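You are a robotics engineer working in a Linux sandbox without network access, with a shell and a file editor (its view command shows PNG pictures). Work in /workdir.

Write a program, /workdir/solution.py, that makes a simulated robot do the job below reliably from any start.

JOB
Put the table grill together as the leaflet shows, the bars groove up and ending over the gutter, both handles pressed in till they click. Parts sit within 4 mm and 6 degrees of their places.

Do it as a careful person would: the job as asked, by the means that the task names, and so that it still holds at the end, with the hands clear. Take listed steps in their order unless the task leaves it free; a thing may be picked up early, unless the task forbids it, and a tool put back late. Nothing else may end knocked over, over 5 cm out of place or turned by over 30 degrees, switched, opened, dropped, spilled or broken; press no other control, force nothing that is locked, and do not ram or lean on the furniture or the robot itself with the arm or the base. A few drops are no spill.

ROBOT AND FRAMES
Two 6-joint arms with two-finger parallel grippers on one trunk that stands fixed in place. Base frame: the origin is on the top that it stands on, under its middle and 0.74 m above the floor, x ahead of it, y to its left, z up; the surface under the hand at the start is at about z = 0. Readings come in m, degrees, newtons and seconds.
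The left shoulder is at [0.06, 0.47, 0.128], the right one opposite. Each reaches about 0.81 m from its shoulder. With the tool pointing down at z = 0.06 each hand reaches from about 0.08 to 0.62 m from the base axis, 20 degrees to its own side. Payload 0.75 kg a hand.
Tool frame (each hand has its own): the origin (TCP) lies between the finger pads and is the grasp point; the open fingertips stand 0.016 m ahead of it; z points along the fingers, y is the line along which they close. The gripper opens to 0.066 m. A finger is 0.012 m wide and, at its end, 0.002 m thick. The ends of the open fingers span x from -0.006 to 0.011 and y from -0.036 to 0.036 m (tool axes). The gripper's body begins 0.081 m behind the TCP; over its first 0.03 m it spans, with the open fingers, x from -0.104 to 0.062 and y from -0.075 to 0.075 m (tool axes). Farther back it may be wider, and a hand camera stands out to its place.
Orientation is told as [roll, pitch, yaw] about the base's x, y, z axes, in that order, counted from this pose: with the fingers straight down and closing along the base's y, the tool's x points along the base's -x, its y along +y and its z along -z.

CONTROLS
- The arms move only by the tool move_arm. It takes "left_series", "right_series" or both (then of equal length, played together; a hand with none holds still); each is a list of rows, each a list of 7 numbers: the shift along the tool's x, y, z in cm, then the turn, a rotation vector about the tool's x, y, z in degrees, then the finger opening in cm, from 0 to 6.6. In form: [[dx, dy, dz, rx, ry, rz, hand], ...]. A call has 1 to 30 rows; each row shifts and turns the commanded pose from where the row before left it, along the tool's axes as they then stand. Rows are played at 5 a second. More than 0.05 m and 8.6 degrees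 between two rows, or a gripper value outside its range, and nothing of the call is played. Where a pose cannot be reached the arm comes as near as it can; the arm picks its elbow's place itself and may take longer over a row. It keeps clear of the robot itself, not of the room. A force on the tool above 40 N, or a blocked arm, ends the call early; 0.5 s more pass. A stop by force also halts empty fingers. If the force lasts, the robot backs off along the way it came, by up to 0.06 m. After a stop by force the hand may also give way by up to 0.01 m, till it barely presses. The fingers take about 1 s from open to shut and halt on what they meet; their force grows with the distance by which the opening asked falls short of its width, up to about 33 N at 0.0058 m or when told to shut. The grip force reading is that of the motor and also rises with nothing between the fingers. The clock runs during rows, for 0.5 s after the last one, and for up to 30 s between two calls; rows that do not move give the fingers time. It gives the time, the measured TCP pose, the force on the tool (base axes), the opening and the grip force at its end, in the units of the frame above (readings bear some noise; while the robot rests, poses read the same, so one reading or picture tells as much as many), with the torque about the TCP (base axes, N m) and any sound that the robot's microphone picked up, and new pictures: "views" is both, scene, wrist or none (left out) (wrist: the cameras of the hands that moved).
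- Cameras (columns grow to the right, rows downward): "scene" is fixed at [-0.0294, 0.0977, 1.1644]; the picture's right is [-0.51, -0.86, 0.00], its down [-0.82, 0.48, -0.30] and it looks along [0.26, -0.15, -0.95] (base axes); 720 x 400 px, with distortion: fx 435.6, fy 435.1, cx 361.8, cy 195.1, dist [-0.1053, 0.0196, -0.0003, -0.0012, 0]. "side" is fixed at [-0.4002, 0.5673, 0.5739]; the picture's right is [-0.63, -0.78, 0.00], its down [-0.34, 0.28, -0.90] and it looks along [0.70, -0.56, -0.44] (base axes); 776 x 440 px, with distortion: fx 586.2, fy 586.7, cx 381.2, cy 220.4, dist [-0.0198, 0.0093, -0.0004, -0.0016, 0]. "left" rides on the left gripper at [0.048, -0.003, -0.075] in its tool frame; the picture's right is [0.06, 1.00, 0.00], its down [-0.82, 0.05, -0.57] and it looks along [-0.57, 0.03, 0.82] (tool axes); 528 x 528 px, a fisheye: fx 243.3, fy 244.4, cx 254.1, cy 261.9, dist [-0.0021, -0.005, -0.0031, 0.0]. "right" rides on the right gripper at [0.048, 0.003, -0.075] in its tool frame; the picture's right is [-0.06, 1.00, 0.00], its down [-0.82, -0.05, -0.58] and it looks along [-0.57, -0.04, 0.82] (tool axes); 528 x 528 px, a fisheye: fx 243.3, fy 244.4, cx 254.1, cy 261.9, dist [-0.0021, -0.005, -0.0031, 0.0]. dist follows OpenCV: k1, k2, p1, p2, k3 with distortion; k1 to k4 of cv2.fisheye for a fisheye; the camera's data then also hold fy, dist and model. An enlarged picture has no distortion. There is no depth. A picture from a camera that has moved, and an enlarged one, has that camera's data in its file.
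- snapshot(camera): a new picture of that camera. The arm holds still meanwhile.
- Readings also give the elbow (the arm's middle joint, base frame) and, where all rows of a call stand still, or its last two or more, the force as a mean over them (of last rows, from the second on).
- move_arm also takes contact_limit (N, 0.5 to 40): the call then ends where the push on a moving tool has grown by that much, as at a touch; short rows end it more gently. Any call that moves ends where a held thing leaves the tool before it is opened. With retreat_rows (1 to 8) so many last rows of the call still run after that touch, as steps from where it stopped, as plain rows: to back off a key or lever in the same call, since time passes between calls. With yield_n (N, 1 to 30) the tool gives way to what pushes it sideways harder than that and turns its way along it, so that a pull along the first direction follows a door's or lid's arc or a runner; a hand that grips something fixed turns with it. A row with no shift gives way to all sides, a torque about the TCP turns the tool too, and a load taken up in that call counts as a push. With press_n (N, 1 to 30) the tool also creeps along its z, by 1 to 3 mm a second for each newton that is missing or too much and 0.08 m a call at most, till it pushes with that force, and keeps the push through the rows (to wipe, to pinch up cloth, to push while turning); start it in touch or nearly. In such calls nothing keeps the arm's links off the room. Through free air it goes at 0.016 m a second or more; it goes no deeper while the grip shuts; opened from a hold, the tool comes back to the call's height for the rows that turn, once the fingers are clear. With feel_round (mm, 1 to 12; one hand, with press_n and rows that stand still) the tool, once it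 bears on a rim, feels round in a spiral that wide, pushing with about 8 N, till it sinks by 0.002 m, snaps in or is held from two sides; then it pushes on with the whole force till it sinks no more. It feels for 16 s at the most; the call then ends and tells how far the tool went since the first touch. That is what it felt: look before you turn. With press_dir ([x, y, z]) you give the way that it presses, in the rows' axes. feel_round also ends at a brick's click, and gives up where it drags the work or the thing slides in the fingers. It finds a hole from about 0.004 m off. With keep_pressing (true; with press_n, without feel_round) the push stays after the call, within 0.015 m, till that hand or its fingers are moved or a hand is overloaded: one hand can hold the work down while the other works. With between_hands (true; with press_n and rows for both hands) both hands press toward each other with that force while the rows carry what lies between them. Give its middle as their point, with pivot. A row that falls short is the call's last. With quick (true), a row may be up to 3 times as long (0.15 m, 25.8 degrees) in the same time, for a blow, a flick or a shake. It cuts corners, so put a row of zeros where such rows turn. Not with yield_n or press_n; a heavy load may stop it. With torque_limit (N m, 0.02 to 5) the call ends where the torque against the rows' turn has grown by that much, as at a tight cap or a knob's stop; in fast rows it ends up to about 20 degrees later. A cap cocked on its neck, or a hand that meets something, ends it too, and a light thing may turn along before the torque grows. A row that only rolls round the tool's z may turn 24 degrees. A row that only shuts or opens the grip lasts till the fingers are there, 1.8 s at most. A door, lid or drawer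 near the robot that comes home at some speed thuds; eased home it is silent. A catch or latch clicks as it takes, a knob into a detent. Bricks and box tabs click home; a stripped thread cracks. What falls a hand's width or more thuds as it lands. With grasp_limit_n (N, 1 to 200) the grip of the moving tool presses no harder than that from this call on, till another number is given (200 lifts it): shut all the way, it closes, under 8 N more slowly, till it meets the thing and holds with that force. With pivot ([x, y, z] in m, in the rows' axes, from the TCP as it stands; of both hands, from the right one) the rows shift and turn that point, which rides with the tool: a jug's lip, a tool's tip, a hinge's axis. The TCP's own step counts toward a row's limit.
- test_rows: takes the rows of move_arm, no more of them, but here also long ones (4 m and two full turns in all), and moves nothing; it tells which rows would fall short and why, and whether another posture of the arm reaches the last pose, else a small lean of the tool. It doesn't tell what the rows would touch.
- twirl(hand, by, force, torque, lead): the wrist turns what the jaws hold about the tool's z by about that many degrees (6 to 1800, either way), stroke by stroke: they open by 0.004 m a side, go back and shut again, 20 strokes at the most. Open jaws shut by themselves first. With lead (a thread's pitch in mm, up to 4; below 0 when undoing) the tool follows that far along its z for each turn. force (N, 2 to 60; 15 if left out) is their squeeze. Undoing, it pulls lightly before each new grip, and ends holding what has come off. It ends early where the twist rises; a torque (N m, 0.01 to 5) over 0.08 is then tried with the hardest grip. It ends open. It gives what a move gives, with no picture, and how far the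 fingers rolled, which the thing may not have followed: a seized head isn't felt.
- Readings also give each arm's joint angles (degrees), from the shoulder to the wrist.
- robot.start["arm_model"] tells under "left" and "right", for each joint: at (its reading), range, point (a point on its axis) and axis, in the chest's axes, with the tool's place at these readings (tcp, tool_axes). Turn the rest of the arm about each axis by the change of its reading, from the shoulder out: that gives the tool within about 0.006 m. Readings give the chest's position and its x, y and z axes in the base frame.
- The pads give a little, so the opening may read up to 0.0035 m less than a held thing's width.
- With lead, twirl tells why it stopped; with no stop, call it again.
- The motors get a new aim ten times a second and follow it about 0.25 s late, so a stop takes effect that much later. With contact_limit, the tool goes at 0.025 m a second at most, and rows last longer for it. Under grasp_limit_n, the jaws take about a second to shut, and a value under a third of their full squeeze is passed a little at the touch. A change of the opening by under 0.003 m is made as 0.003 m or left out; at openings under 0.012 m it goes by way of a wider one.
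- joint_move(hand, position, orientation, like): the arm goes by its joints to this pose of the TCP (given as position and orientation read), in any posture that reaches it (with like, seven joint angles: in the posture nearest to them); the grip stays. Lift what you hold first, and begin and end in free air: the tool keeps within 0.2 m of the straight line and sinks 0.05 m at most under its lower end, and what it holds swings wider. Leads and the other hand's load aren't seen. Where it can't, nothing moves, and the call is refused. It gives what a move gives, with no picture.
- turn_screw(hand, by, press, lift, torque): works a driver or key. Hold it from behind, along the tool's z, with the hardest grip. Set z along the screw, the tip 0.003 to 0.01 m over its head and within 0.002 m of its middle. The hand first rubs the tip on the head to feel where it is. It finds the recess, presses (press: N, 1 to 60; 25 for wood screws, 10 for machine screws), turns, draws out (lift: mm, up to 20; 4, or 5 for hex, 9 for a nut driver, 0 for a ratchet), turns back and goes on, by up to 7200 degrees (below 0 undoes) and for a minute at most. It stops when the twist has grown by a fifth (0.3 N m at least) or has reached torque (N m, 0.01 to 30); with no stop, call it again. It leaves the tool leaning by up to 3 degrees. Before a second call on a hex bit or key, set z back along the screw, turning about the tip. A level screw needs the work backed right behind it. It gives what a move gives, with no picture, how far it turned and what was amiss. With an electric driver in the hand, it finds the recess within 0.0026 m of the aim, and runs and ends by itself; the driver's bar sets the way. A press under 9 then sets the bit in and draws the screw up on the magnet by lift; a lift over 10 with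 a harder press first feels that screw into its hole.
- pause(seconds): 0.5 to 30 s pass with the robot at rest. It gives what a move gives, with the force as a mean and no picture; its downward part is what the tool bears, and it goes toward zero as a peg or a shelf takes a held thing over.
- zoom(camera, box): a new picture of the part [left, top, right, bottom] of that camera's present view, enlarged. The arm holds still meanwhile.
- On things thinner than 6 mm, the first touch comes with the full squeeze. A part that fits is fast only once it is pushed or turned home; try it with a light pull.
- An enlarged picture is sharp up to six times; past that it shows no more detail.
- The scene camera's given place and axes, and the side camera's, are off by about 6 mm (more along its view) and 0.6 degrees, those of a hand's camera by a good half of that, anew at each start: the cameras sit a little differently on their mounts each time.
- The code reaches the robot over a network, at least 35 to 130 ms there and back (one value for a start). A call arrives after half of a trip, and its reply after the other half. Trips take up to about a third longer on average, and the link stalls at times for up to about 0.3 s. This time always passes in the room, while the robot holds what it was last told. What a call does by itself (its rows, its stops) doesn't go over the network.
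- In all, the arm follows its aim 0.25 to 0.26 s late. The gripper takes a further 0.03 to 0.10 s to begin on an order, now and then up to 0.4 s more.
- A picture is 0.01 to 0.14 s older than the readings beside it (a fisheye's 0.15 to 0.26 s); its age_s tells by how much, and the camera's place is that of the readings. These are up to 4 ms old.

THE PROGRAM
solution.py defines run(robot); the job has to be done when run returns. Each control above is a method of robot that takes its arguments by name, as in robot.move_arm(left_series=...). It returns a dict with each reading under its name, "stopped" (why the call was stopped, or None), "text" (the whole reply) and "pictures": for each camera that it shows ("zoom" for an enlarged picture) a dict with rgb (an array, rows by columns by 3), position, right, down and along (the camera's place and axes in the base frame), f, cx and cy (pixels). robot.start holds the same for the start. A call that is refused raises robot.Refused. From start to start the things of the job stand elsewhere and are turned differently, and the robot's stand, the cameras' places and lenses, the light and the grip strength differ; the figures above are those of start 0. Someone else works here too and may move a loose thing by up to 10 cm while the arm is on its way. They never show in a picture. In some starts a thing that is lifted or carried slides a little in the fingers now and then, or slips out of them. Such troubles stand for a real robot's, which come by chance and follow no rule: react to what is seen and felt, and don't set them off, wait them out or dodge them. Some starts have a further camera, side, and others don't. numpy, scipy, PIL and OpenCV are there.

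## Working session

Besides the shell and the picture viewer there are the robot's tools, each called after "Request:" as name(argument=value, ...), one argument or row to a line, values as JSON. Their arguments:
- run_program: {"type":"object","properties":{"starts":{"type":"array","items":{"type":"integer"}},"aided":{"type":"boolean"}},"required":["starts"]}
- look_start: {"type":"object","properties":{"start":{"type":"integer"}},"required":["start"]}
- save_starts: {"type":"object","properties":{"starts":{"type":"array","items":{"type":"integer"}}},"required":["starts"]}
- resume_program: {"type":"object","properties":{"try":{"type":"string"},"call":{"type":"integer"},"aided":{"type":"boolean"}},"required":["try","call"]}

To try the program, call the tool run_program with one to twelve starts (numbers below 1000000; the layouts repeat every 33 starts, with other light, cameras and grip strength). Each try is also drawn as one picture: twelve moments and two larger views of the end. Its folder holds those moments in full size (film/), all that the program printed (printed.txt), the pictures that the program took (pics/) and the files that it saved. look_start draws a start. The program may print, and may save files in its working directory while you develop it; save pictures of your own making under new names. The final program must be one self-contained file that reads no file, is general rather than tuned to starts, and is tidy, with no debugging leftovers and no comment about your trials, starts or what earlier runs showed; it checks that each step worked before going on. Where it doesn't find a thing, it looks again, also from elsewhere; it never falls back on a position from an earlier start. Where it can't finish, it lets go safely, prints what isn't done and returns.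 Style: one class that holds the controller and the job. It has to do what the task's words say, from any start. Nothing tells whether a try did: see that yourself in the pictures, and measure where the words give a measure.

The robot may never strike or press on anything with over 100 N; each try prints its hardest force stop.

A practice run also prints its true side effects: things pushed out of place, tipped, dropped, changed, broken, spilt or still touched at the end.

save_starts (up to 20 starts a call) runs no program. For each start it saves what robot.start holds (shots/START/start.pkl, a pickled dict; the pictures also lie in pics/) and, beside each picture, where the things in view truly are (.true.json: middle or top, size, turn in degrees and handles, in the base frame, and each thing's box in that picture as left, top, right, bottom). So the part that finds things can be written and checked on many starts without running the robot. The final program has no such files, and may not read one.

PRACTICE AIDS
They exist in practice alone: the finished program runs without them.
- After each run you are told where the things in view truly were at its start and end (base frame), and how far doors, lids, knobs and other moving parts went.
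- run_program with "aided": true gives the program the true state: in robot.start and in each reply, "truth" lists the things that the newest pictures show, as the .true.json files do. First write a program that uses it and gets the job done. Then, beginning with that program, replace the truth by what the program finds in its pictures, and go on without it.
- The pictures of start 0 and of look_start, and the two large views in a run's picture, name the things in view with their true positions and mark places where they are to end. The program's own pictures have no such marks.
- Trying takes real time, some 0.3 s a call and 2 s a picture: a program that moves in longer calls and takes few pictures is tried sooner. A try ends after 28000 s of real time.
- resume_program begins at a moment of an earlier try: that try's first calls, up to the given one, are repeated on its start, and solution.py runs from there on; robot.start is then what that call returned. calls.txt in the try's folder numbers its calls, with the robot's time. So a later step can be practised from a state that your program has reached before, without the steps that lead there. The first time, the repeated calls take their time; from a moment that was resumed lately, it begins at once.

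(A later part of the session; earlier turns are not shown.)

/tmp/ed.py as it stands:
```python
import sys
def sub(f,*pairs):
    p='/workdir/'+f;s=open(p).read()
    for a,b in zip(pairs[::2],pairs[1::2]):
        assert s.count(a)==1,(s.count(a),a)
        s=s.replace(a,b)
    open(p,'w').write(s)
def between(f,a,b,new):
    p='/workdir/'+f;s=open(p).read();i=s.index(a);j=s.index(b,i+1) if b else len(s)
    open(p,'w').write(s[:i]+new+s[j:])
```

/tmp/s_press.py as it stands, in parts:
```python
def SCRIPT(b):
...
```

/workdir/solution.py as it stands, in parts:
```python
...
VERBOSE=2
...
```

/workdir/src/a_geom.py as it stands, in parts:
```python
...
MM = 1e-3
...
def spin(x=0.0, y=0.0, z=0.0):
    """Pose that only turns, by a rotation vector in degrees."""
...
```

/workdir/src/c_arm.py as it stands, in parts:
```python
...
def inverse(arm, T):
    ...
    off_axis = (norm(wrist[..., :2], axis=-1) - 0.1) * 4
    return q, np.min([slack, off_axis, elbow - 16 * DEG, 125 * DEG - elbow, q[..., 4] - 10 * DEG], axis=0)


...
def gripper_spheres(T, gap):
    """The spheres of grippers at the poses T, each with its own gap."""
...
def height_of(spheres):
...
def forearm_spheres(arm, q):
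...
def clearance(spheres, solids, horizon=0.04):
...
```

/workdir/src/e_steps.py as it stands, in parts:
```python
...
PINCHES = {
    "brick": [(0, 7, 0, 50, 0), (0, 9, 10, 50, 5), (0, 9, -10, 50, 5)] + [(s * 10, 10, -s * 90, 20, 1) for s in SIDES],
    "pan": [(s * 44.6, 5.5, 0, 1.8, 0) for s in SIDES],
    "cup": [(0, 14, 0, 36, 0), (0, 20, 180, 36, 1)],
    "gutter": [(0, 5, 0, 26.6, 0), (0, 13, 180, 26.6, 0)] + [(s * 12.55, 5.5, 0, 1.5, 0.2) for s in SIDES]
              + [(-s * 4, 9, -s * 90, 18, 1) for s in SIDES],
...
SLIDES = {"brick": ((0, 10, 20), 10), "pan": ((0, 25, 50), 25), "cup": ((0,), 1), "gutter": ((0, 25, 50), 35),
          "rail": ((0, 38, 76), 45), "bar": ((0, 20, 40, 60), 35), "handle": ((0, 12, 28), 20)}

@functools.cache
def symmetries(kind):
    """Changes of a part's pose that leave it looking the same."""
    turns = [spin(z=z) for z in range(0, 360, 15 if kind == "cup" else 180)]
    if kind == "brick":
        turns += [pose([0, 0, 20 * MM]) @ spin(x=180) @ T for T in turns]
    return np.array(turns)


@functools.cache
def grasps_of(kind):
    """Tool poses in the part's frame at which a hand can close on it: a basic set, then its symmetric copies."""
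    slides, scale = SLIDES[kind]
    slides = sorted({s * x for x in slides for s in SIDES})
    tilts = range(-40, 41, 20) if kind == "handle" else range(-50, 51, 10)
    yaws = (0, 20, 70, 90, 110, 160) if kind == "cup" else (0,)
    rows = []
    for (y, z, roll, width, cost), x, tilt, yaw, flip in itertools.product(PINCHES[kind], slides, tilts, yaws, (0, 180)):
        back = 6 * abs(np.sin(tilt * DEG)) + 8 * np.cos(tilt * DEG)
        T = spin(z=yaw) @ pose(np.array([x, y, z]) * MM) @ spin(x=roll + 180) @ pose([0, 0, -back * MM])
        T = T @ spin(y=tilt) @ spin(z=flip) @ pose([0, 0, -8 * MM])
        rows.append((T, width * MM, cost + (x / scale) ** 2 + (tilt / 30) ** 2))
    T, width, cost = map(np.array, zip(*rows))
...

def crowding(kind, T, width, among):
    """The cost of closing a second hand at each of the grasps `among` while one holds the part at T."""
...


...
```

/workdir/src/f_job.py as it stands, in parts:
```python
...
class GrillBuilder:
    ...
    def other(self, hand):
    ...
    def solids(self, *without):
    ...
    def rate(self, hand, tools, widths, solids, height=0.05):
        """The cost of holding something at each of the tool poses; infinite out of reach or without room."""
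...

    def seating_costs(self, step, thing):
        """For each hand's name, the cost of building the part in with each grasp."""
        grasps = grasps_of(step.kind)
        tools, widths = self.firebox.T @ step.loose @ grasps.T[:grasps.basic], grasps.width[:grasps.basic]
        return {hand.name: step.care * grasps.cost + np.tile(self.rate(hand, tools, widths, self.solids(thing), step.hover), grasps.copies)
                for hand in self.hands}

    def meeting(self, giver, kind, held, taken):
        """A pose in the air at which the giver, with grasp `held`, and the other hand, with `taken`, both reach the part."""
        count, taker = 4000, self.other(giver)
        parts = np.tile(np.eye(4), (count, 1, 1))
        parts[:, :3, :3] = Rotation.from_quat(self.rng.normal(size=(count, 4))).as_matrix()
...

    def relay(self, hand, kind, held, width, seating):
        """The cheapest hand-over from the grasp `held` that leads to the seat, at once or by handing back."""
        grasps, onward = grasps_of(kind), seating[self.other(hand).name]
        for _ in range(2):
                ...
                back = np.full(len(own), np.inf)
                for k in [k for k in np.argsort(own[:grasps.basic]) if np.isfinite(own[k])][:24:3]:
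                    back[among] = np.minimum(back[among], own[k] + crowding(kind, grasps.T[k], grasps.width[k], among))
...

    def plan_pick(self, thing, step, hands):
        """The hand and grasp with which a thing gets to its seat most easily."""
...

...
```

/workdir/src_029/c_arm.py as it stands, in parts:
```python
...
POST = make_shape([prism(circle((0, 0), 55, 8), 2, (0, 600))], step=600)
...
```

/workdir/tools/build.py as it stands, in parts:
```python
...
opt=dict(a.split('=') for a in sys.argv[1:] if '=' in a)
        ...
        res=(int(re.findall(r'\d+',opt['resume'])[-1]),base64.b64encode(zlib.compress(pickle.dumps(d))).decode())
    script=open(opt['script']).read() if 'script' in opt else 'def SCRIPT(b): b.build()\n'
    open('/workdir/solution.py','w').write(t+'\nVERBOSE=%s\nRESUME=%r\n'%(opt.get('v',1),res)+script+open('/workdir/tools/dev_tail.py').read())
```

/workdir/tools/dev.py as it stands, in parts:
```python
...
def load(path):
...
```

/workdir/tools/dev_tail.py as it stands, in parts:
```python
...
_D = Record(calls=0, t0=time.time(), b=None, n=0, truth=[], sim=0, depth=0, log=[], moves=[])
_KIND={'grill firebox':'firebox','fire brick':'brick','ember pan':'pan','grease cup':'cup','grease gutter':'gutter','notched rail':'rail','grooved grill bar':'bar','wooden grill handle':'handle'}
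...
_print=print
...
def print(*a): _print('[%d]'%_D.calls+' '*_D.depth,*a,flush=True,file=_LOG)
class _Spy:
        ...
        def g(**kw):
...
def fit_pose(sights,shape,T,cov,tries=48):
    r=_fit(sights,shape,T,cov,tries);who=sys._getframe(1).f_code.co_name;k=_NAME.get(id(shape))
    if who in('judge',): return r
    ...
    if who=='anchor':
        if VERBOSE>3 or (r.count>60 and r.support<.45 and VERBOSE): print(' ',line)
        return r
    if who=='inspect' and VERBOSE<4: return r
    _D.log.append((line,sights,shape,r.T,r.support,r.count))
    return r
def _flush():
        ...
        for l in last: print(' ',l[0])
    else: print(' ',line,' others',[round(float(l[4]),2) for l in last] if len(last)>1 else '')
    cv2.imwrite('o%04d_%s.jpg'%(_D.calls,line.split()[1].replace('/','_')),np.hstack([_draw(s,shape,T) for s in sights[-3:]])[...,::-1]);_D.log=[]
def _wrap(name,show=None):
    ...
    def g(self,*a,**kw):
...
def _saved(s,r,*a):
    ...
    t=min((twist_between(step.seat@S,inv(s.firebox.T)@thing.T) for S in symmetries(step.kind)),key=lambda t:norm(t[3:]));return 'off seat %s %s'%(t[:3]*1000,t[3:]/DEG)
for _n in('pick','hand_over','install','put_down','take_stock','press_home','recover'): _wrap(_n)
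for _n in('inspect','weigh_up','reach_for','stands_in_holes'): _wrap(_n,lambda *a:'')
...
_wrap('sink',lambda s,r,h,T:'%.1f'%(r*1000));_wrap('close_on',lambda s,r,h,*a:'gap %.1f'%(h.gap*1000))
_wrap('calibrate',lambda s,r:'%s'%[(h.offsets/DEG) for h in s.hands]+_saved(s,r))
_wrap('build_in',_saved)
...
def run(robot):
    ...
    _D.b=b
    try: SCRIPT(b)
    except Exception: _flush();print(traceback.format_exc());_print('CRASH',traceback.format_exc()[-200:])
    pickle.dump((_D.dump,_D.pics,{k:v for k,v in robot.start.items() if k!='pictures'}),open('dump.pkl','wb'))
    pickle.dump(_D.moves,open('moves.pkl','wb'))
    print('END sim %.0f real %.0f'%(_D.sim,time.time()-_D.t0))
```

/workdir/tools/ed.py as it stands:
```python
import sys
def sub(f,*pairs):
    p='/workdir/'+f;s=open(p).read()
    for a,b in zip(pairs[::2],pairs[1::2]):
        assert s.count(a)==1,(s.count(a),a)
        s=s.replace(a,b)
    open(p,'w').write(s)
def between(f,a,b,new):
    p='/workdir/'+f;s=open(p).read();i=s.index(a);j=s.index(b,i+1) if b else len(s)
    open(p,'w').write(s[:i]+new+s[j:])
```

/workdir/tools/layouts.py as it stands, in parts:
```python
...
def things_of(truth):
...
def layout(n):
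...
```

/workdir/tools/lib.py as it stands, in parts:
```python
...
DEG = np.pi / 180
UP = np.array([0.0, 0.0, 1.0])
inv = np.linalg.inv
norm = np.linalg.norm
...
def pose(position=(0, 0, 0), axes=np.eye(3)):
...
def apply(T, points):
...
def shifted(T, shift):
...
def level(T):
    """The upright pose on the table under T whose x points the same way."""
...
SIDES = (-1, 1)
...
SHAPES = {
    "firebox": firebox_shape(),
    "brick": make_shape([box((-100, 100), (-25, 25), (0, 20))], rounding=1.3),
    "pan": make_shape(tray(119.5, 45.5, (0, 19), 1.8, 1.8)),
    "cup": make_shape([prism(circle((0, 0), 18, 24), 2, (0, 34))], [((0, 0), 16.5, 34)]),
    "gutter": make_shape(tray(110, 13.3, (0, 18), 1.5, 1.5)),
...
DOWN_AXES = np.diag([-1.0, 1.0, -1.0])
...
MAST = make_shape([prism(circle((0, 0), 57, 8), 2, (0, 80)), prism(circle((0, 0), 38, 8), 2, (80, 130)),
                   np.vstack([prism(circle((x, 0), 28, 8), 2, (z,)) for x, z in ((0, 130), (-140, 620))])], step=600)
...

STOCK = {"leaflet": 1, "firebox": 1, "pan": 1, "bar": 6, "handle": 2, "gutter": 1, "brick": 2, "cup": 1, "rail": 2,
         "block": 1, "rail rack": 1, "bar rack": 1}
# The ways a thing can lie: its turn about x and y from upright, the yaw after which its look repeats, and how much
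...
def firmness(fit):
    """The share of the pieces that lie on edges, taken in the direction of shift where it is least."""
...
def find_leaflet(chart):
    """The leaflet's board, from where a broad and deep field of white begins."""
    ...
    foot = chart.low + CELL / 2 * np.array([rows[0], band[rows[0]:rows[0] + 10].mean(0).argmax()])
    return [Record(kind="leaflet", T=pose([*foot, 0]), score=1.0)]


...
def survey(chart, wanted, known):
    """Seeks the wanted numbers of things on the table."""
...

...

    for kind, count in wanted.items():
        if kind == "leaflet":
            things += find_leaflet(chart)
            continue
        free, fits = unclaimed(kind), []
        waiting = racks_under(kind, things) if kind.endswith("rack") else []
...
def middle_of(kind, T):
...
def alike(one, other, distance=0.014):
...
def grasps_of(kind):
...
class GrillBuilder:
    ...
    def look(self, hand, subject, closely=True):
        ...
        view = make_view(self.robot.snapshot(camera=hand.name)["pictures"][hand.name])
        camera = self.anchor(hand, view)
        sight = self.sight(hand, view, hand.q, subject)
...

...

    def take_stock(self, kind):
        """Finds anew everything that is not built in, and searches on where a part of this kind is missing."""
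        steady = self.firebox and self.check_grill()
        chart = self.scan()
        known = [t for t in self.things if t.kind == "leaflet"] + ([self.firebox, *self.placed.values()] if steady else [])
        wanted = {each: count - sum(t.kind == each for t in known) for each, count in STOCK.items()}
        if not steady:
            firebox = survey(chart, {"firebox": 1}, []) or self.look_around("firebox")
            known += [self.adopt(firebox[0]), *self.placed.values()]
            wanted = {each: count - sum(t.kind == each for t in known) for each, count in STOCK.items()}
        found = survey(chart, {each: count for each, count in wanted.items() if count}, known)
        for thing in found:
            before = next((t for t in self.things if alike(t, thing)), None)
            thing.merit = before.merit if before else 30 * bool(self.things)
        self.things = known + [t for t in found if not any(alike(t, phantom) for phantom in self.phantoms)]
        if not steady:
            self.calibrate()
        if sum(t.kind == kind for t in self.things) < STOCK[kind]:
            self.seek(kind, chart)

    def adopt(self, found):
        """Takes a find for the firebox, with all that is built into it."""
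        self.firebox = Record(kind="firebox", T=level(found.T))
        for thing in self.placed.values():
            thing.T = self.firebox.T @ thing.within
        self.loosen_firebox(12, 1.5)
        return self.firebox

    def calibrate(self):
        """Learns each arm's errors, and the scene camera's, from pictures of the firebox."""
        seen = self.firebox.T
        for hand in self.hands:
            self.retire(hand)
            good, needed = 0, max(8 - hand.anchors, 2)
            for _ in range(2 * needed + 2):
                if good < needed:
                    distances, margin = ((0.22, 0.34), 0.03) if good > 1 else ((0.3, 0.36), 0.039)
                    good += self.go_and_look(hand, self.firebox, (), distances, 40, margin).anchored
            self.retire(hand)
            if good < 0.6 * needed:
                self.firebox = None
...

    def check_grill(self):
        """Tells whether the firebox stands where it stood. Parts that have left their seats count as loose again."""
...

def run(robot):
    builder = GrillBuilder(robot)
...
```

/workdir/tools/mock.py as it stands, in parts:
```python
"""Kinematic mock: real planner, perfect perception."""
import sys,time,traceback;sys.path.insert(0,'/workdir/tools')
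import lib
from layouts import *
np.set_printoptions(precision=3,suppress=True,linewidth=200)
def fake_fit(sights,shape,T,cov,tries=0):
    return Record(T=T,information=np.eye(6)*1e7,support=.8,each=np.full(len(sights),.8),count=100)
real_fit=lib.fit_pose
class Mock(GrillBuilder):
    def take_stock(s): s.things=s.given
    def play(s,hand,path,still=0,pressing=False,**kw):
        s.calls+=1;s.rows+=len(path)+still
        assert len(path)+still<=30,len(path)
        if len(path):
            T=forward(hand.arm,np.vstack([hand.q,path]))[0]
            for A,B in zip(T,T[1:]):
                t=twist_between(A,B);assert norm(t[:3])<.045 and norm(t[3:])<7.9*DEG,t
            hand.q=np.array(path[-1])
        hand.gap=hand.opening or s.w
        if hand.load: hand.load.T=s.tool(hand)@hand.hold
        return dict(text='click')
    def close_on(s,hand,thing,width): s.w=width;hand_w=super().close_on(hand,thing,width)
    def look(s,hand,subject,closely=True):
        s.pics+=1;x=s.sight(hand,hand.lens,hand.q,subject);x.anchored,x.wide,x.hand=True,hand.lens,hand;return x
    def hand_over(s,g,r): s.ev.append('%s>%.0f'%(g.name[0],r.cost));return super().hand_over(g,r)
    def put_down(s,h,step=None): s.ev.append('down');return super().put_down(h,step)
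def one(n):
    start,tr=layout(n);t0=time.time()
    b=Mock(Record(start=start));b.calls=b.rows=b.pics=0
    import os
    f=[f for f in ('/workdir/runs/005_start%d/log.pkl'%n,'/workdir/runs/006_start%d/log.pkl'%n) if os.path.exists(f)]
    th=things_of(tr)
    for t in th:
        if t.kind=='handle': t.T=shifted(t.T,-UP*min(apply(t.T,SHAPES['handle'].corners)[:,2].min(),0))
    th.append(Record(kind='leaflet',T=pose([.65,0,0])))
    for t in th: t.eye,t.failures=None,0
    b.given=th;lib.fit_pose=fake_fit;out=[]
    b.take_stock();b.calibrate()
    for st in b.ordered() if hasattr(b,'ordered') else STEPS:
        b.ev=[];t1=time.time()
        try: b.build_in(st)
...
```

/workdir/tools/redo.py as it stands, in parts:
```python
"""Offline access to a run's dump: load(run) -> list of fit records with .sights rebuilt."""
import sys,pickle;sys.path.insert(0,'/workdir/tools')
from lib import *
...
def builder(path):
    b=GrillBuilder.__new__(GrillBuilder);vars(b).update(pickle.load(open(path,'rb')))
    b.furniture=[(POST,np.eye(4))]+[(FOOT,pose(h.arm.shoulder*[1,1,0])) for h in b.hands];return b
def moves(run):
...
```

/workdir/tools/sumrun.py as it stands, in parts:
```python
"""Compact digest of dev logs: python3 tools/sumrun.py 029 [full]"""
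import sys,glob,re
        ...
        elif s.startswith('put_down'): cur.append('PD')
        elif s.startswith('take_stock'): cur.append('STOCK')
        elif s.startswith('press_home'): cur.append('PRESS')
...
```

```bash
cd /workdir && cat > /tmp/e3.py <<'E'
import sys;sys.path.insert(0,'/workdir/tools')
from ed import *
F='src/f_job.py'
between(F,'    def take_stock(self','    def check_grill','''    def take_stock(self, kind):
        """Finds anew everything that is not built in, and searches on where a part of this kind is missing."""
        steady = self.placed and self.check_grill()
        chart = self.scan()
        known = [t for t in self.things if t.kind == "leaflet"] or find_leaflet(chart)
        seen = [] if steady else survey(chart, {"firebox": 1}, known)
        if not steady:
            self.adopt((seen or self.look_around("firebox"))[0])
        known += [self.firebox, *self.placed.values()]
        found = survey(chart, {each: count - sum(t.kind == each for t in known) for each, count in STOCK.items()}, known)
        for thing in found:
            before = next((t for t in self.things if alike(t, thing)), None)
            thing.merit = before.merit if before else 30 * bool(self.things)
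        self.things = known + [t for t in found if not any(alike(t, phantom) for phantom in self.phantoms)]
        if not steady:
            self.calibrate()
        if seen:
            error = level(self.firebox.T) @ inv(level(seen[0].T))
            self.scene_error = error @ self.scene_error
            for thing in found:
                thing.T = error @ thing.T
        if sum(t.kind == kind for t in self.things) < STOCK[kind]:
            self.seek(kind, chart)

    def adopt(self, found):
        """Takes a find for the firebox, with all that is built into it."""
        self.firebox = Record(kind="firebox", T=level(found.T))
        for thing in self.placed.values():
            thing.T = self.firebox.T @ thing.within
        self.loosen_firebox(12, 1.5)

    def calibrate(self):
        """Learns each arm's errors, and the firebox's place, from pictures of the firebox."""
        for hand in self.hands:
            self.retire(hand)
            good, needed = 0, max(8 - hand.anchors, 2)
            for _ in range(2 * needed + 2):
                if good < needed:
                    distances, margin = ((0.22, 0.34), 0.03) if good > 1 else ((0.3, 0.36), 0.039)
                    good += self.go_and_look(hand, self.firebox, (), distances, 40, margin).anchored
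            self.retire(hand)
            if good < 0.6 * needed:
                raise Lost("the firebox is not where it was seen")

''')
sub(F,'camera = self.anchor(hand, view)','camera = self.firebox and self.anchor(hand, view)')
D='src/d_find.py'
sub(D,'''STOCK = {"leaflet": 1, "firebox": 1, "pan": 1, "bar": 6, "handle": 2, "gutter": 1, "brick": 2, "cup": 1, "rail": 2,
         "block": 1, "rail rack": 1, "bar rack": 1}''','''STOCK = {"pan": 1, "bar": 6, "handle": 2, "gutter": 1, "brick": 2, "cup": 1, "rail": 2, "block": 1, "rail rack": 1,
         "bar rack": 1}''','''        if kind == "leaflet":
            things += find_leaflet(chart)
            continue
''','''        if not count:
            continue
''','T=pose([*foot, 0]), score=1.0)','T=pose([*foot, 0]))')
T='tools/dev_tail.py'
sub(T,"for _n in('pick','hand_over','install','put_down','take_stock','press_home','recover'): _wrap(_n)","for _n in('pick','hand_over','install','put_down','take_stock','press_home','seek','check_grill','finish'): _wrap(_n)",
"b.furniture=[(POST,np.eye(4))]","b.furniture=[(MAST,np.eye(4))]",
"who=sys._getframe(1).f_code.co_name;k=","who={'best_of':'refit','fitted':'weigh'}.get(sys._getframe(1).f_code.co_name,sys._getframe(1).f_code.co_name);k=",
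"    if who=='inspect' and VERBOSE<4: return r\n","    if who in('inspect','sits') and VERBOSE<4 and r.support>.5: return r\n    if who=='sits': print(' ',line);return r\n    if who=='inspect': return r\n",
"[round(float(l[4]),2) for l in last] if","sorted([round(float(l[4]),2) for l in last])[::-1][:6] if",
"r.support<.45 and VERBOSE","min(r.support,firmness(r))<.45 and VERBOSE",
"_wrap('calibrate',lambda s,r:'%s'%[(h.offsets/DEG) for h in s.hands]+_saved(s,r))","_wrap('calibrate',lambda s,r:'%s t=%d'%([(h.offsets/DEG) for h in s.hands],_D.sim))\n_wrap('take_stock',lambda s,r,*a:' '.join('%s:%.2f%s'%(t.kind[:3],t.score,'!'*(t.merit>10)) for t in s.things if hasattr(t,'score') and (t.score<.55 or t.merit>10) and not among(t,s.placed.values()))+' n=%d '%len(s.things)+_saved(s,r))",
"def run(robot):",'''_mc=make_chart
def make_chart(views,low,high):
    c=_mc(views,low,high);b=_D.b
    _D.charts.append(dict(call=_D.calls,views=[(v.number,v.T) for v in views],low=low,high=high,truth=_D.truth,placed=[(t.kind,t.T) for t in b.placed.values()],
      firebox=b.firebox and b.firebox.T,things=[(t.kind,t.T) for t in b.things]));return c
_D.charts=[]
_st=strays
def strays(chart,kind,known):
    t=time.time();r=_st(chart,kind,known);_D.charts[-1].update(kind=kind,known=[(k.kind,k.T) for k in known])
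    print('strays %.0fs'%(time.time()-t),[('%.2f'%f.score,middle_of(kind,f.T)*1000) for f in r[:4]],'truth',[(np.array(t['centre'])*1000,t['tilt']) for t in _D.truth if _KIND.get(t['name'])==kind and not any(k.kind==kind and norm(middle_of(kind,k.T)-t['centre'])<.015 for k in known)]);return r
_follow=GrillBuilder.follow;_D.rng=np.random.default_rng(int(time.time()*1000)%10**6);_D.dropped=set()
def _follow2(s,h,corners,stride,**kw):
    if DROP and h.load and stride>.02 and h.load.kind in DROP[1] and len(s.placed) not in _D.dropped and _D.rng.random()<DROP[0]:
        _D.dropped.add(len(s.placed));u=_D.rng.random()**1.5*len(corners);C=[h.q,*corners];i=int(u)
        _follow(s,h,[*corners[:i],C[i]+(C[i+1]-C[i])*(u-i+.01)],stride);print('DROP',h.load.kind,h.load.T[:3,3]*1000)
        h.opening=min(h.width+.012,.066);s.play(h,[],still=4);h.opening=0.;s.play(h,[],still=4)
    return _follow(s,h,corners,stride,**kw)
GrillBuilder.follow=_follow2
def run(robot):''',
"    pickle.dump(_D.moves,","    pickle.dump(_D.charts,open('charts.pkl','wb'))\n    pickle.dump(_D.moves,",
"try: SCRIPT(b)","try: SCRIPT(b)")
sub('tools/build.py',"'def SCRIPT(b): b.build()\\n'","'def SCRIPT(b): b.build();b.finish();_print([s.name for s in b.open_steps()])\\n'","'\\nVERBOSE=%s\\nRESUME=%r\\n'%(opt.get('v',1),res)","'\\nVERBOSE=%s\\nRESUME=%r\\nDROP=%r\\n'%(opt.get('v',1),res,'drop' in opt and (float(opt['drop']),opt.get('kinds','brick pan cup gutter rail bar handle')))")
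sub('tools/redo.py','POST','MAST')
sub('tools/sumrun.py',"        elif s.startswith('take_stock'): cur.append('STOCK')","        elif s.startswith('take_stock'): cur.append('STOCK' if 'saved' not in s else '(%s)'%s[10:].split('saved')[0].strip())\n        elif s.startswith(('DROP','strays')): cur.append('\\n     '+re.sub(r'array|[\\s,]+',' ',s)[:230])")
open('/workdir/tools/mock.py','w').write('''"""Kinematic mock: real planner, perfect perception."""
import sys,time,traceback;sys.path.insert(0,'/workdir/tools')
import lib
from layouts import *
np.set_printoptions(precision=3,suppress=True,linewidth=200)
def fake_fit(sights,shape,T,cov,tries=0):
    return Record(T=T,information=np.eye(6)*1e7,support=.8,each=np.full(len(sights),.8),count=100)
class Mock(GrillBuilder):
    def play(s,hand,path,still=0,**kw):
        s.calls+=1;s.rows+=len(path)+still
        if len(path): hand.q=np.array(path[-1])
        hand.gap=hand.opening or s.w;hand.force=np.zeros(3)
        if hand.load: hand.load.T=s.tool(hand)@hand.hold
        if kw.get('press_n'): s.clicked=True
        return dict(text='click')
    def refit(s,thing,sights): return fake_fit(sights,0,thing.T,0)
    def close_on(s,hand,thing,width): s.w=width;super().close_on(hand,thing,width)
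    def look(s,hand,subject,closely=True):
        s.pics+=1;x=s.sight(hand,hand.lens,hand.q,subject);x.anchored,x.wide,x.hand=True,hand.lens,hand;return x
    def hand_over(s,g,r): s.ev.append('%s>%.0f'%(g.name[0],r.cost));return super().hand_over(g,r)
    def put_down(s,h,step=None): s.ev.append('down');return super().put_down(h,step)
def setup(n):
    start,tr=layout(n)
    b=Mock(Record(start=start));b.calls=b.rows=b.pics=0;b.ev=[]
    th=things_of(tr)
    for t in th:
        if t.kind=='handle': t.T=shifted(t.T,-UP*min(apply(t.T,SHAPES['handle'].corners)[:,2].min(),0))
    th.append(Record(kind='leaflet',T=pose([.65,0,0])))
    for t in th: t.eye,t.merit=None,0
    b.things=th;b.firebox=next(t for t in th if t.kind=='firebox');b.firebox.T=level(b.firebox.T);lib.fit_pose=fake_fit
    for h in b.hands: h.force=np.zeros(3);b.retire(h,True)
    return b
def one(n):
    t0=time.time();b=setup(n);out=[]
    b.calibrate()
    for st in STEPS:
        b.ev=[];t1=time.time()
        try:
            b.back_off();b.build_in(st)
            if st.kind=='handle': b.back_off();b.press_home(b.placed[st.name])
        except Trouble as e:
            b.ev.append('FAIL %s @%s'%(e,[f.name for f in traceback.extract_tb(sys.exc_info()[2])][2:]))
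            for h in b.hands:
                if h.load: b.things=[t for t in b.things if t is not h.load];h.load=None
                h.q=b.joints_for(h,pose([.33,.5*h.side,.3],DOWN_AXES))[0]
        if b.ev or time.time()-t1>15: out.append('%s %s%s'%(st.name[0]+st.name[-1] if st.kind in('bar','brick','handle') else st.kind,' '.join(b.ev),' %.0fs'%(time.time()-t1) if time.time()-t1>15 else ''))
    return '%d: %.0fs calls %d rows %d | '%(n,time.time()-t0,b.calls,b.rows)+'; '.join(out)
if __name__=='__main__':
    from multiprocessing import Pool
    with Pool(2) as p:
        for o in p.imap(one,[int(a) for a in sys.argv[1:]]): print(o,flush=True)
''')
E
python3 /tmp/e3.py && python3 tools/build.py && OMP_NUM_THREADS=1 timeout 570 python3 tools/mock.py 0 1 2 3 4 5 6 7
```

```text
0: 27s calls 466 rows 4403 | b2 r>10; rail l>10; h1 l>10; h2 r>10
1: 29s calls 453 rows 4190 | cup down; gutter r>8; h2 l>13
2: 82s calls 537 rows 4907 | cup down down down down down FAIL the cup does not get to its seat @[] 62s; gutter r>9; rail l>10; h1 l>14; h2 l>10
3: 76s calls 496 rows 4598 | cup down down down down down FAIL the cup does not get to its seat @[] 56s; h2 l>13
4: 24s calls 388 rows 3414 | b6 FAIL no hand gets at the bar @['pick']; h2 l>10
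5: 31s calls 455 rows 4365 | b4 l>12; b5 l>12; b6 l>9 FAIL no free way @['hand_over', 'hand_over', 'reach_for', 'travel', 'route']; h1 r>10; h2 l>9
6: 22s calls 461 rows 4370 | b1 r>12; b2 r>13; h1 r>9; h2 l>10
7: 22s calls 424 rows 3996 | b1 r>9; b2 r>12; pan r>8; h1 FAIL no free way @['pick', 'inspect', 'retire', 'travel', 'route']; h2 l>10
```

```bash
cd /workdir && cat > /tmp/d1.py <<'E'
import sys;sys.path.insert(0,'/workdir/tools')
from mock import *
np.set_printoptions(precision=2,suppress=True,linewidth=200)
for n in range(20):
    b=setup(n);st=STEPS[3]
    cup=[t for t in b.things if t.kind=='cup'][0]
    S=b.seating_costs(st,cup);G=grasps_of('cup')
    seat=(b.firebox.T@st.seat)[:3,3]
    s='%d fb %s yaw %.0f cup %s seat %s'%(n,b.firebox.T[:2,3],np.arctan2(b.firebox.T[1,0],b.firebox.T[0,0])/DEG,cup.T[:2,3],seat[:2])
    tilt=np.round(np.arccos(-G.T[:,2,2])/DEG).astype(int)
    for h in b.hands:
        P=b.picking_costs(h,cup)
        s+=' | %s seat %s pick %s'%(h.name[0],sorted(set(tilt[np.isfinite(S[h.name])].tolist())),sorted(set(tilt[np.isfinite(P)].tolist())))
    print(s.replace(', ',','))
b=setup(4)
print([(t.T[:3,3],np.arccos(t.T[2,2])/DEG) for t in b.things if t.kind=='bar'])
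E
OMP_NUM_THREADS=1 python3 /tmp/d1.py
```

```text
0 fb [ 0.23 -0.03] yaw 10 cup [ 0.44 -0.04] seat [ 0.34 -0.12] | l seat [] pick [20,30,40,50] | r seat [20,30,40,50] pick [0,10,20,30,40,50]
1 fb [0.31 0.03] yaw 178 cup [ 0.59 -0.32] seat [0.22 0.13] | l seat [20] pick [] | r seat [] pick [0,10,20,30,40,50]
2 fb [0.27 0.05] yaw -178 cup [0.48 0.02] seat [0.17 0.16] | l seat [] pick [20,30,40,50] | r seat [] pick [30,40,50]
3 fb [0.22 0.06] yaw -97 cup [ 0.59 -0.03] seat [ 0.11 -0.02] | l seat [] pick [50] | r seat [] pick [30,40,50]
4 fb [0.35 0.03] yaw -88 cup [ 0.58 -0.27] seat [ 0.25 -0.07] | l seat [50] pick [] | r seat [20,30,40,50] pick [0,10,20,30,40,50]
5 fb [ 0.36 -0.1 ] yaw -95 cup [ 0.52 -0.45] seat [ 0.25 -0.19] | l seat [] pick [] | r seat [20,50] pick [0,10,20,30,40,50]
6 fb [0.37 0.1 ] yaw -85 cup [ 0.61 -0.17] seat [ 0.28 -0.  ] | l seat [20,30,40,50] pick [] | r seat [20,30,40,50] pick [20,30,40,50]
7 fb [0.24 0.11] yaw -16 cup [ 0.47 -0.06] seat [ 0.3  -0.01] | l seat [] pick [30,40,50] | r seat [20,30,40,50] pick [0,10,20,30,40,50]
8 fb [0.26 0.04] yaw -86 cup [ 0.66 -0.12] seat [ 0.16 -0.06] | l seat [] pick [] | r seat [20,30,40,50] pick []
9 fb [ 0.3  -0.01] yaw 171 cup [ 0.44 -0.19] seat [0.22 0.11] | l seat [20,30] pick [] | r seat [] pick [0,10,20,30,40,50]
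10 fb [0.24 0.09] yaw 1 cup [ 0.6  -0.17] seat [ 0.33 -0.01] | l seat [] pick [] | r seat [20,30,40,50] pick [20,30,40,50]
11 fb [ 0.37 -0.04] yaw -92 cup [ 0.5  -0.24] seat [ 0.26 -0.13] | l seat [] pick [] | r seat [20,30,40,50] pick [0,10,20,30,40,50]
12 fb [0.27 0.05] yaw 1 cup [ 0.55 -0.04] seat [ 0.36 -0.05] | l seat [] pick [40,50] | r seat [20,30,40,50] pick [30,40,50]
13 fb [0.27 0.  ] yaw -96 cup [ 0.4  -0.32] seat [ 0.15 -0.08] | l seat [] pick [] | r seat [20,30,40,50] pick [0,10,20,30,40,50]
14 fb [0.38 0.01] yaw -85 cup [ 0.43 -0.21] seat [ 0.28 -0.1 ] | l seat [] pick [] | r seat [20,30,40,50] pick [0,10,20,30,40,50]
15 fb [ 0.35 -0.04] yaw -86 cup [ 0.43 -0.32] seat [ 0.25 -0.14] | l seat [] pick [] | r seat [20,30,50] pick [0,10,20,30,40,50]
16 fb [ 0.37 -0.01] yaw -97 cup [ 0.59 -0.4 ] seat [ 0.25 -0.09] | l seat [50] pick [] | r seat [20,30,40,50] pick [0,10,20,30,40,50]
17 fb [0.31 0.06] yaw -90 cup [ 0.59 -0.2 ] seat [ 0.21 -0.03] | l seat [20,30,40] pick [] | r seat [20,30,40,50] pick [10,20,30,40,50]
18 fb [ 0.27 -0.07] yaw 180 cup [ 0.52 -0.2 ] seat [0.17 0.03] | l seat [20,30] pick [] | r seat [] pick [0,10,20,30,40,50]
19 fb [0.3  0.12] yaw 88 cup [ 0.56 -0.02] seat [0.41 0.21] | l seat [20,30,40] pick [40,50] | r seat [] pick [30,40,50]
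[(array([ 0.34,  0.45, -0.01]), np.float64(41.0)), (array([0.32, 0.36, 0.01]), np.float64(0.0)), (array([0.32, 0.32, 0.01]), np.float64(0.0)), (array([0.32, 0.28, 0.01]), np.float64(0.0)), (array([0.32, 0.24, 0.01]), np.float64(0.0)), (array([0.32, 0.2 , 0.01]), np.float64(0.0))]
```

```bash
cd /workdir && cat > /tmp/e4.py <<'E'
import sys;sys.path.insert(0,'/workdir/tools')
from ed import *
S='src/e_steps.py'
between(S,'@functools.cache\ndef grasps_of','def crowding','''@functools.cache
def grasps_of(kind):
    """Tool poses in the part's frame at which a hand can close on it; those that a symmetry links form a family."""
    slides, scale = SLIDES[kind]
    slides = sorted({s * x for x in slides for s in SIDES})
    tilts = range(-40, 41, 20) if kind == "handle" else range(-60, 61, 5 if kind == "cup" else 10)
    rows = []
    for (y, z, roll, width, cost), x, tilt, flip in itertools.product(PINCHES[kind], slides, tilts, (0, 180)):
        back = 6 * abs(np.sin(tilt * DEG)) + 8 * np.cos(tilt * DEG)
        T = pose(np.array([x, y, z]) * MM) @ spin(x=roll + 180) @ pose([0, 0, -back * MM])
        T = T @ spin(y=tilt) @ spin(z=flip) @ pose([0, 0, -8 * MM])
        rows.append((T, width * MM, cost + (x / scale) ** 2 + (tilt / 30) ** 2))
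    T, width, cost = map(np.array, zip(*rows))
    wide, shut = (clearance(gripper_spheres(T, width + extra), [(SHAPES[kind], np.eye(4))], 0.005) for extra in (0.01, 0))
    fits = np.flatnonzero((wide > 2 * MM) & (shut > (-0.3 if kind == "handle" else -3) * MM))
    T = (symmetries(kind)[:, None] @ T[fits]).reshape(-1, 4, 4)
    _, first, number = np.unique(T.round(5).reshape(-1, 16) + 0.0, axis=0, return_index=True, return_inverse=True)
    family, source = number.reshape(-1, len(fits)).min(0)[first % len(fits)], fits[first % len(fits)]
    return Record(T=T[first], width=width[source], cost=cost[source], family=family)


''')
F='src/f_job.py'
between(F,'    def seating_costs','    def meeting','''    def seating_costs(self, step, thing):
        """For each hand's name, the cost of building the part in with each grasp, whichever way round."""
        grasps, costs = grasps_of(step.kind), {}
        for hand in self.hands:
            least = np.full(len(grasps.T), np.inf)
            np.minimum.at(least, grasps.family, self.rate(hand, self.firebox.T @ step.loose @ grasps.T, grasps.width,
                                                          self.solids(thing), step.hover))
            costs[hand.name] = step.care * grasps.cost + least[grasps.family]
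        return costs

''')
sub(F,'np.argsort(own[:grasps.basic]) if np.isfinite(own[k])][:24:3]','np.argsort(own) if np.isfinite(own[k])][:40:5]',
 'grasps, onward = grasps_of(kind), seating[self.other(hand).name]','grasps, onward = grasps_of(kind), seating[self.other(hand).name]')
t=open('/workdir/'+F).read()
i,j=t.index('    def relay('),t.index('    def plan_pick')
t=t[:i]+t[i:j].replace('among','options')+t[j:]
open('/workdir/'+F,'w').write(t)
t=open('/workdir/'+S).read().replace('among','options');open('/workdir/'+S,'w').write(t)
sub('src/c_arm.py','125 * DEG - elbow','140 * DEG - elbow')
sub('tools/mock.py',"T=pose([.65,0,0])","T=pose([max(.62,max(apply(t.T,SHAPES[t.kind].corners)[:,0].max() for t in th if abs(t.T[1,3])<.24)+.02),0,0])")
E
python3 /tmp/e4.py && python3 tools/build.py && OMP_NUM_THREADS=1 python3 /tmp/d1.py | sed -E 's/\[([0-9]+),[0-9,]*,([0-9]+)\]/[\1-\2]/g' && python3 - <<'E'
import sys;sys.path.insert(0,'/workdir/tools')
from mock import *
b=setup(0);print(b.hands[0].arm.limits/DEG)
for k in PINCHES: g=grasps_of(k);print(k,len(g.T),len(set(g.family)))
E
```

```text
0 fb [ 0.23 -0.03] yaw 10 cup [ 0.44 -0.04] seat [ 0.34 -0.12] | l seat [] pick [20-60] | r seat [15-60] pick [0-60]
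1 fb [0.31 0.03] yaw 178 cup [ 0.59 -0.32] seat [0.22 0.13] | l seat [15-50] pick [] | r seat [] pick [0-60]
2 fb [0.27 0.05] yaw -178 cup [0.48 0.02] seat [0.17 0.16] | l seat [15-35] pick [15-60] | r seat [] pick [25-50]
3 fb [0.22 0.06] yaw -97 cup [ 0.59 -0.03] seat [ 0.11 -0.02] | l seat [] pick [45-60] | r seat [] pick [30-60]
4 fb [0.35 0.03] yaw -88 cup [ 0.58 -0.27] seat [ 0.25 -0.07] | l seat [35,50] pick [] | r seat [15-60] pick [0-60]
5 fb [ 0.36 -0.1 ] yaw -95 cup [ 0.52 -0.45] seat [ 0.25 -0.19] | l seat [] pick [] | r seat [15-60] pick [0-60]
6 fb [0.37 0.1 ] yaw -85 cup [ 0.61 -0.17] seat [ 0.28 -0.  ] | l seat [15-60] pick [] | r seat [15-60] pick [15-60]
7 fb [0.24 0.11] yaw -16 cup [ 0.47 -0.06] seat [ 0.3  -0.01] | l seat [] pick [30-60] | r seat [15-60] pick [0-60]
8 fb [0.26 0.04] yaw -86 cup [ 0.66 -0.12] seat [ 0.16 -0.06] | l seat [15-25] pick [] | r seat [15-60] pick [35-60]
9 fb [ 0.3  -0.01] yaw 171 cup [ 0.44 -0.19] seat [0.22 0.11] | l seat [15-60] pick [] | r seat [] pick [0-60]
10 fb [0.24 0.09] yaw 1 cup [ 0.6  -0.17] seat [ 0.33 -0.01] | l seat [] pick [] | r seat [15-60] pick [15-60]
11 fb [ 0.37 -0.04] yaw -92 cup [ 0.5  -0.24] seat [ 0.26 -0.13] | l seat [] pick [] | r seat [15-60] pick [0-60]
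12 fb [0.27 0.05] yaw 1 cup [ 0.55 -0.04] seat [ 0.36 -0.05] | l seat [] pick [40-50] | r seat [15-60] pick [25-60]
13 fb [0.27 0.  ] yaw -96 cup [ 0.4  -0.32] seat [ 0.15 -0.08] | l seat [15] pick [] | r seat [15-60] pick [0-60]
14 fb [0.38 0.01] yaw -85 cup [ 0.43 -0.21] seat [ 0.28 -0.1 ] | l seat [60] pick [] | r seat [15-60] pick [0-50]
15 fb [ 0.35 -0.04] yaw -86 cup [ 0.43 -0.32] seat [ 0.25 -0.14] | l seat [] pick [] | r seat [15-60] pick [0-60]
16 fb [ 0.37 -0.01] yaw -97 cup [ 0.59 -0.4 ] seat [ 0.25 -0.09] | l seat [35,50] pick [] | r seat [15-60] pick [0-60]
17 fb [0.31 0.06] yaw -90 cup [ 0.59 -0.2 ] seat [ 0.21 -0.03] | l seat [15-45] pick [] | r seat [15-60] pick [10-60]
18 fb [ 0.27 -0.07] yaw 180 cup [ 0.52 -0.2 ] seat [0.17 0.03] | l seat [15-60] pick [] | r seat [] pick [0-60]
19 fb [0.3  0.12] yaw 88 cup [ 0.56 -0.02] seat [0.41 0.21] | l seat [15-55] pick [35-60] | r seat [] pick [25-60]
[(array([ 0.34,  0.45, -0.01]), np.float64(41.0)), (array([0.32, 0.36, 0.01]), np.float64(0.0)), (array([0.32, 0.32, 0.01]), np.float64(0.0)), (array([0.32, 0.28, 0.01]), np.float64(0.0)), (array([0.32, 0.24, 0.01]), np.float64(0.0)), (array([0.32, 0.2 , 0.01]), np.float64(0.0))]
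[[-170.  170.]
 [ -99.   65.]
 [   7.  173.]
 [-170.  170.]
 [-100.  121.]
 [-170.  170.]]
brick 844 211
pan 196 98
cup 1200 50
gutter 588 294
rail 416 208
bar 752 376
handle 550 275
```

```bash
cd /workdir && cat > /tmp/d2.py <<'E'
import sys;sys.path.insert(0,'/workdir/tools')
from mock import *
np.set_printoptions(precision=1,suppress=True,linewidth=200)
b=setup(3);st=STEPS[3];G=grasps_of('cup');print(b.firebox.T[:3,3]*1000,(b.firebox.T@st.seat)[:3,3]*1000)
tools=b.firebox.T@st.loose@G.T
fb=[(SHAPES['firebox'],b.firebox.T)]
for h in b.hands:
    slack=np.min([b.joints_for(h,T)[1] for T in (tools,backed(tools),raised(tools,st.hover))],0)
    sp=gripper_spheres(tools,G.width+.006)
    r1=np.minimum(clearance(sp,fb),height_of(sp));r2=clearance(sp,b.furniture)
    arm=clearance(forearm_spheres(h.arm,b.joints_for(h,tools)[0]),fb+b.furniture)
    ok=np.flatnonzero((slack>0)&(tools[:,2,2]<-.4))
    for k in ok[np.argsort(-np.minimum(r1,r2)[ok])][:8]:
        print(h.name,'tilt %.0f'%(np.arccos(-tools[k,2,2])/DEG),'z',tools[k,:3,2]*10,'x',tools[k,:3,0]*10,'fb %.1f mast %.1f arm %.1f slack %.0f'%(r1[k]*1e3,r2[k]*1e3,arm[k]*1e3,slack[k]/DEG))
E
OMP_NUM_THREADS=1 python3 /tmp/d2.py; ls runs/006_start3/ runs/006_start3/pics | head -30
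```

```text
[222.3  58.3   0. ] [107.4 -24.4  22.8]
left tilt 15 z [-1.   2.4 -9.7] x [ 3.8 -8.9 -2.6] fb -1.3 mast 16.2 arm 40.0 slack 6
left tilt 15 z [-1.   2.4 -9.7] x [-3.8  8.9  2.6] fb -1.3 mast 16.2 arm 40.0 slack 7
left tilt 25 z [-1.6 -3.9 -9.1] x [-3.4 -8.4  4.2] fb -1.4 mast 11.0 arm 40.0 slack 30
left tilt 25 z [-1.6 -3.9 -9.1] x [ 3.4  8.4 -4.2] fb -1.4 mast 11.0 arm 40.0 slack 30
left tilt 30 z [-3.  -4.  -8.7] x [-5.2 -6.9  5. ] fb -1.4 mast 16.8 arm 40.0 slack 35
left tilt 20 z [-1.3 -3.2 -9.4] x [-3.5 -8.7  3.4] fb -1.4 mast 7.9 arm 40.0 slack 26
left tilt 20 z [-1.3 -3.2 -9.4] x [ 3.5  8.7 -3.4] fb -1.4 mast 7.9 arm 40.0 slack 36
left tilt 5 z [  0.8   0.3 -10. ] x [-9.2 -3.9 -0.9] fb -1.6 mast 3.8 arm 40.0 slack 30
right tilt 15 z [-1.   2.4 -9.7] x [ 3.8 -8.9 -2.6] fb -1.3 mast 16.2 arm 40.0 slack 38
right tilt 15 z [-1.   2.4 -9.7] x [-3.8  8.9  2.6] fb -1.3 mast 16.2 arm 40.0 slack 26
right tilt 25 z [-1.6 -3.9 -9.1] x [ 3.4  8.4 -4.2] fb -1.4 mast 11.0 arm 40.0 slack 3
right tilt 25 z [-1.6 -3.9 -9.1] x [-3.4 -8.4  4.2] fb -1.4 mast 11.0 arm 40.0 slack 5
right tilt 30 z [-3.  -4.  -8.7] x [-5.2 -6.9  5. ] fb -1.4 mast 16.8 arm 40.0 slack 2
right tilt 20 z [-1.3 -3.2 -9.4] x [ 3.5  8.7 -3.4] fb -1.4 mast 7.9 arm 40.0 slack 3
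right tilt 20 z [-1.3 -3.2 -9.4] x [-3.5 -8.7  3.4] fb -1.4 mast 7.9 arm 40.0 slack 12
right tilt 40 z [-4.   5.1 -7.7] x [-4.7  6.   6.4] fb -1.5 mast 36.3 arm 40.0 slack 31
runs/006_start3/:
calls.txt
film
film.png
log.pkl
pics
printed.txt
solution.py

runs/006_start3/pics:
000_left.json
000_left.png
000_right.json
000_right.png
000_scene.json
000_scene.png
000_side.json
000_side.png
005_scene.json
005_scene.png
006_zoom.json
006_zoom.png
007_zoom.json
007_zoom.png
008_zoom.json
008_zoom.png
009_zoom.json
009_zoom.png
010_zoom.json
010_zoom.png
```

```bash
cd /workdir && python3 - <<'E'
import sys;sys.path.insert(0,'/workdir/tools')
from ed import *
sub('src/e_steps.py','"cup": [(0, 14, 0, 36, 0), (0, 20, 180, 36, 1)]','"cup": [(0, 14, 0, 36, 0), (0, 22, 0, 36, 1), (0, 20, 180, 36, 1)]')
E
python3 tools/build.py; OMP_NUM_THREADS=1 python3 /tmp/d2.py | head -12
```

```text
[222.3  58.3   0. ] [107.4 -24.4  22.8]
left tilt 0 z [ -0.  -0. -10.] x [-9.9  1.2  0. ] fb 2.1 mast 3.4 arm 40.0 slack 31
left tilt 5 z [ -0.9   0.1 -10. ] x [-9.9  1.2  0.9] fb 0.4 mast 11.6 arm 40.0 slack 29
left tilt 0 z [  0.  -0. -10.] x [-9.9 -1.4  0. ] fb -0.5 mast 4.8 arm 40.0 slack 31
left tilt 15 z [-0.3 -2.6 -9.7] x [-1.2 -9.6  2.6] fb -0.7 mast 2.3 arm 40.0 slack 5
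left tilt 15 z [-0.3 -2.6 -9.7] x [ 1.2  9.6 -2.6] fb -0.7 mast 2.3 arm 40.0 slack 41
left tilt 5 z [ -0.1  -0.9 -10. ] x [-1.2 -9.9  0.9] fb -0.7 mast 0.8 arm 40.0 slack 3
left tilt 5 z [ -0.1  -0.9 -10. ] x [ 1.2  9.9 -0.9] fb -0.7 mast 0.8 arm 40.0 slack 36
left tilt 10 z [-0.2 -1.7 -9.8] x [ 1.2  9.8 -1.7] fb -0.7 mast -1.0 arm 40.0 slack 39
right tilt 0 z [ -0.  -0. -10.] x [-9.9  1.2  0. ] fb 2.1 mast 3.4 arm 40.0 slack 37
right tilt 5 z [ -0.9   0.1 -10. ] x [-9.9  1.2  0.9] fb 0.4 mast 11.6 arm 40.0 slack 37
right tilt 0 z [  0.  -0. -10.] x [-9.9 -1.4  0. ] fb -0.5 mast 4.8 arm 40.0 slack 37
```

```bash
cd /workdir && OMP_NUM_THREADS=1 timeout 575 python3 tools/mock.py $(seq 0 19)
```

```text
0: 23s calls 434 rows 3904 | rail l>8; h1 l>10; h2 r>10
1: 28s calls 452 rows 4115 | cup down; gutter r>6; h2 l>13
2: 22s calls 454 rows 4142 | gutter r>9; rail l>10; h1 l>10; h2 l>10
3: 27s calls 435 rows 3835 | cup r>16 l>9; h2 l>13
4: 24s calls 395 rows 3496 | b6 FAIL no hand gets at the bar @['pick']; h2 l>10
5: 34s calls 470 rows 4405 | b4 l>14; b5 l>12; b6 l>12; h1 r>10; h2 l>9
6: 24s calls 457 rows 4176 | b1 r>12; b2 r>13; h1 r>9; h2 l>10
7: 24s calls 431 rows 3998 | b1 r>13; b2 r>13; pan r>8; h1 FAIL no free way @['install', 'travel', 'route']; h2 l>15
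8: 23s calls 413 rows 3673 | b2 r>13; b6 FAIL no hand gets at the bar @['pick']; h1 l>10; h2 l>10
9: 30s calls 460 rows 4208 | cup down; gutter r>8; h1 l>10; h2 l>10
10: 25s calls 450 rows 4047 | b1 r>12; b2 r>12; h1 l>10; h2 r>9
11: 25s calls 404 rows 3752 | b6 l>10; h1 r>10; h2 FAIL no hand gets at the handle @['pick']
12: 21s calls 397 rows 3496 | 
13: 20s calls 359 rows 3289 | b2 FAIL no free way @['pick', 'inspect', 'retire', 'travel', 'route']; b6 FAIL no hand gets at the bar @['pick']
14: 23s calls 436 rows 4039 | b6 l>12; h2 l>10
15: 27s calls 425 rows 4017 | b5 l>13; b6 l>12 FAIL no free way @['hand_over', 'hand_over', 'retire', 'travel', 'route']
16: 24s calls 429 rows 3921 | b2 r>11; h1 r>13
17: 22s calls 387 rows 3563 | h1 r>13; h2 FAIL no hand gets at the handle @['pick']
18: 28s calls 449 rows 4226 | rail l>7; h1 l>13; h2 l>13
19: 23s calls 444 rows 4112 | b1 r>12; b2 r>12; h2 r>10
```

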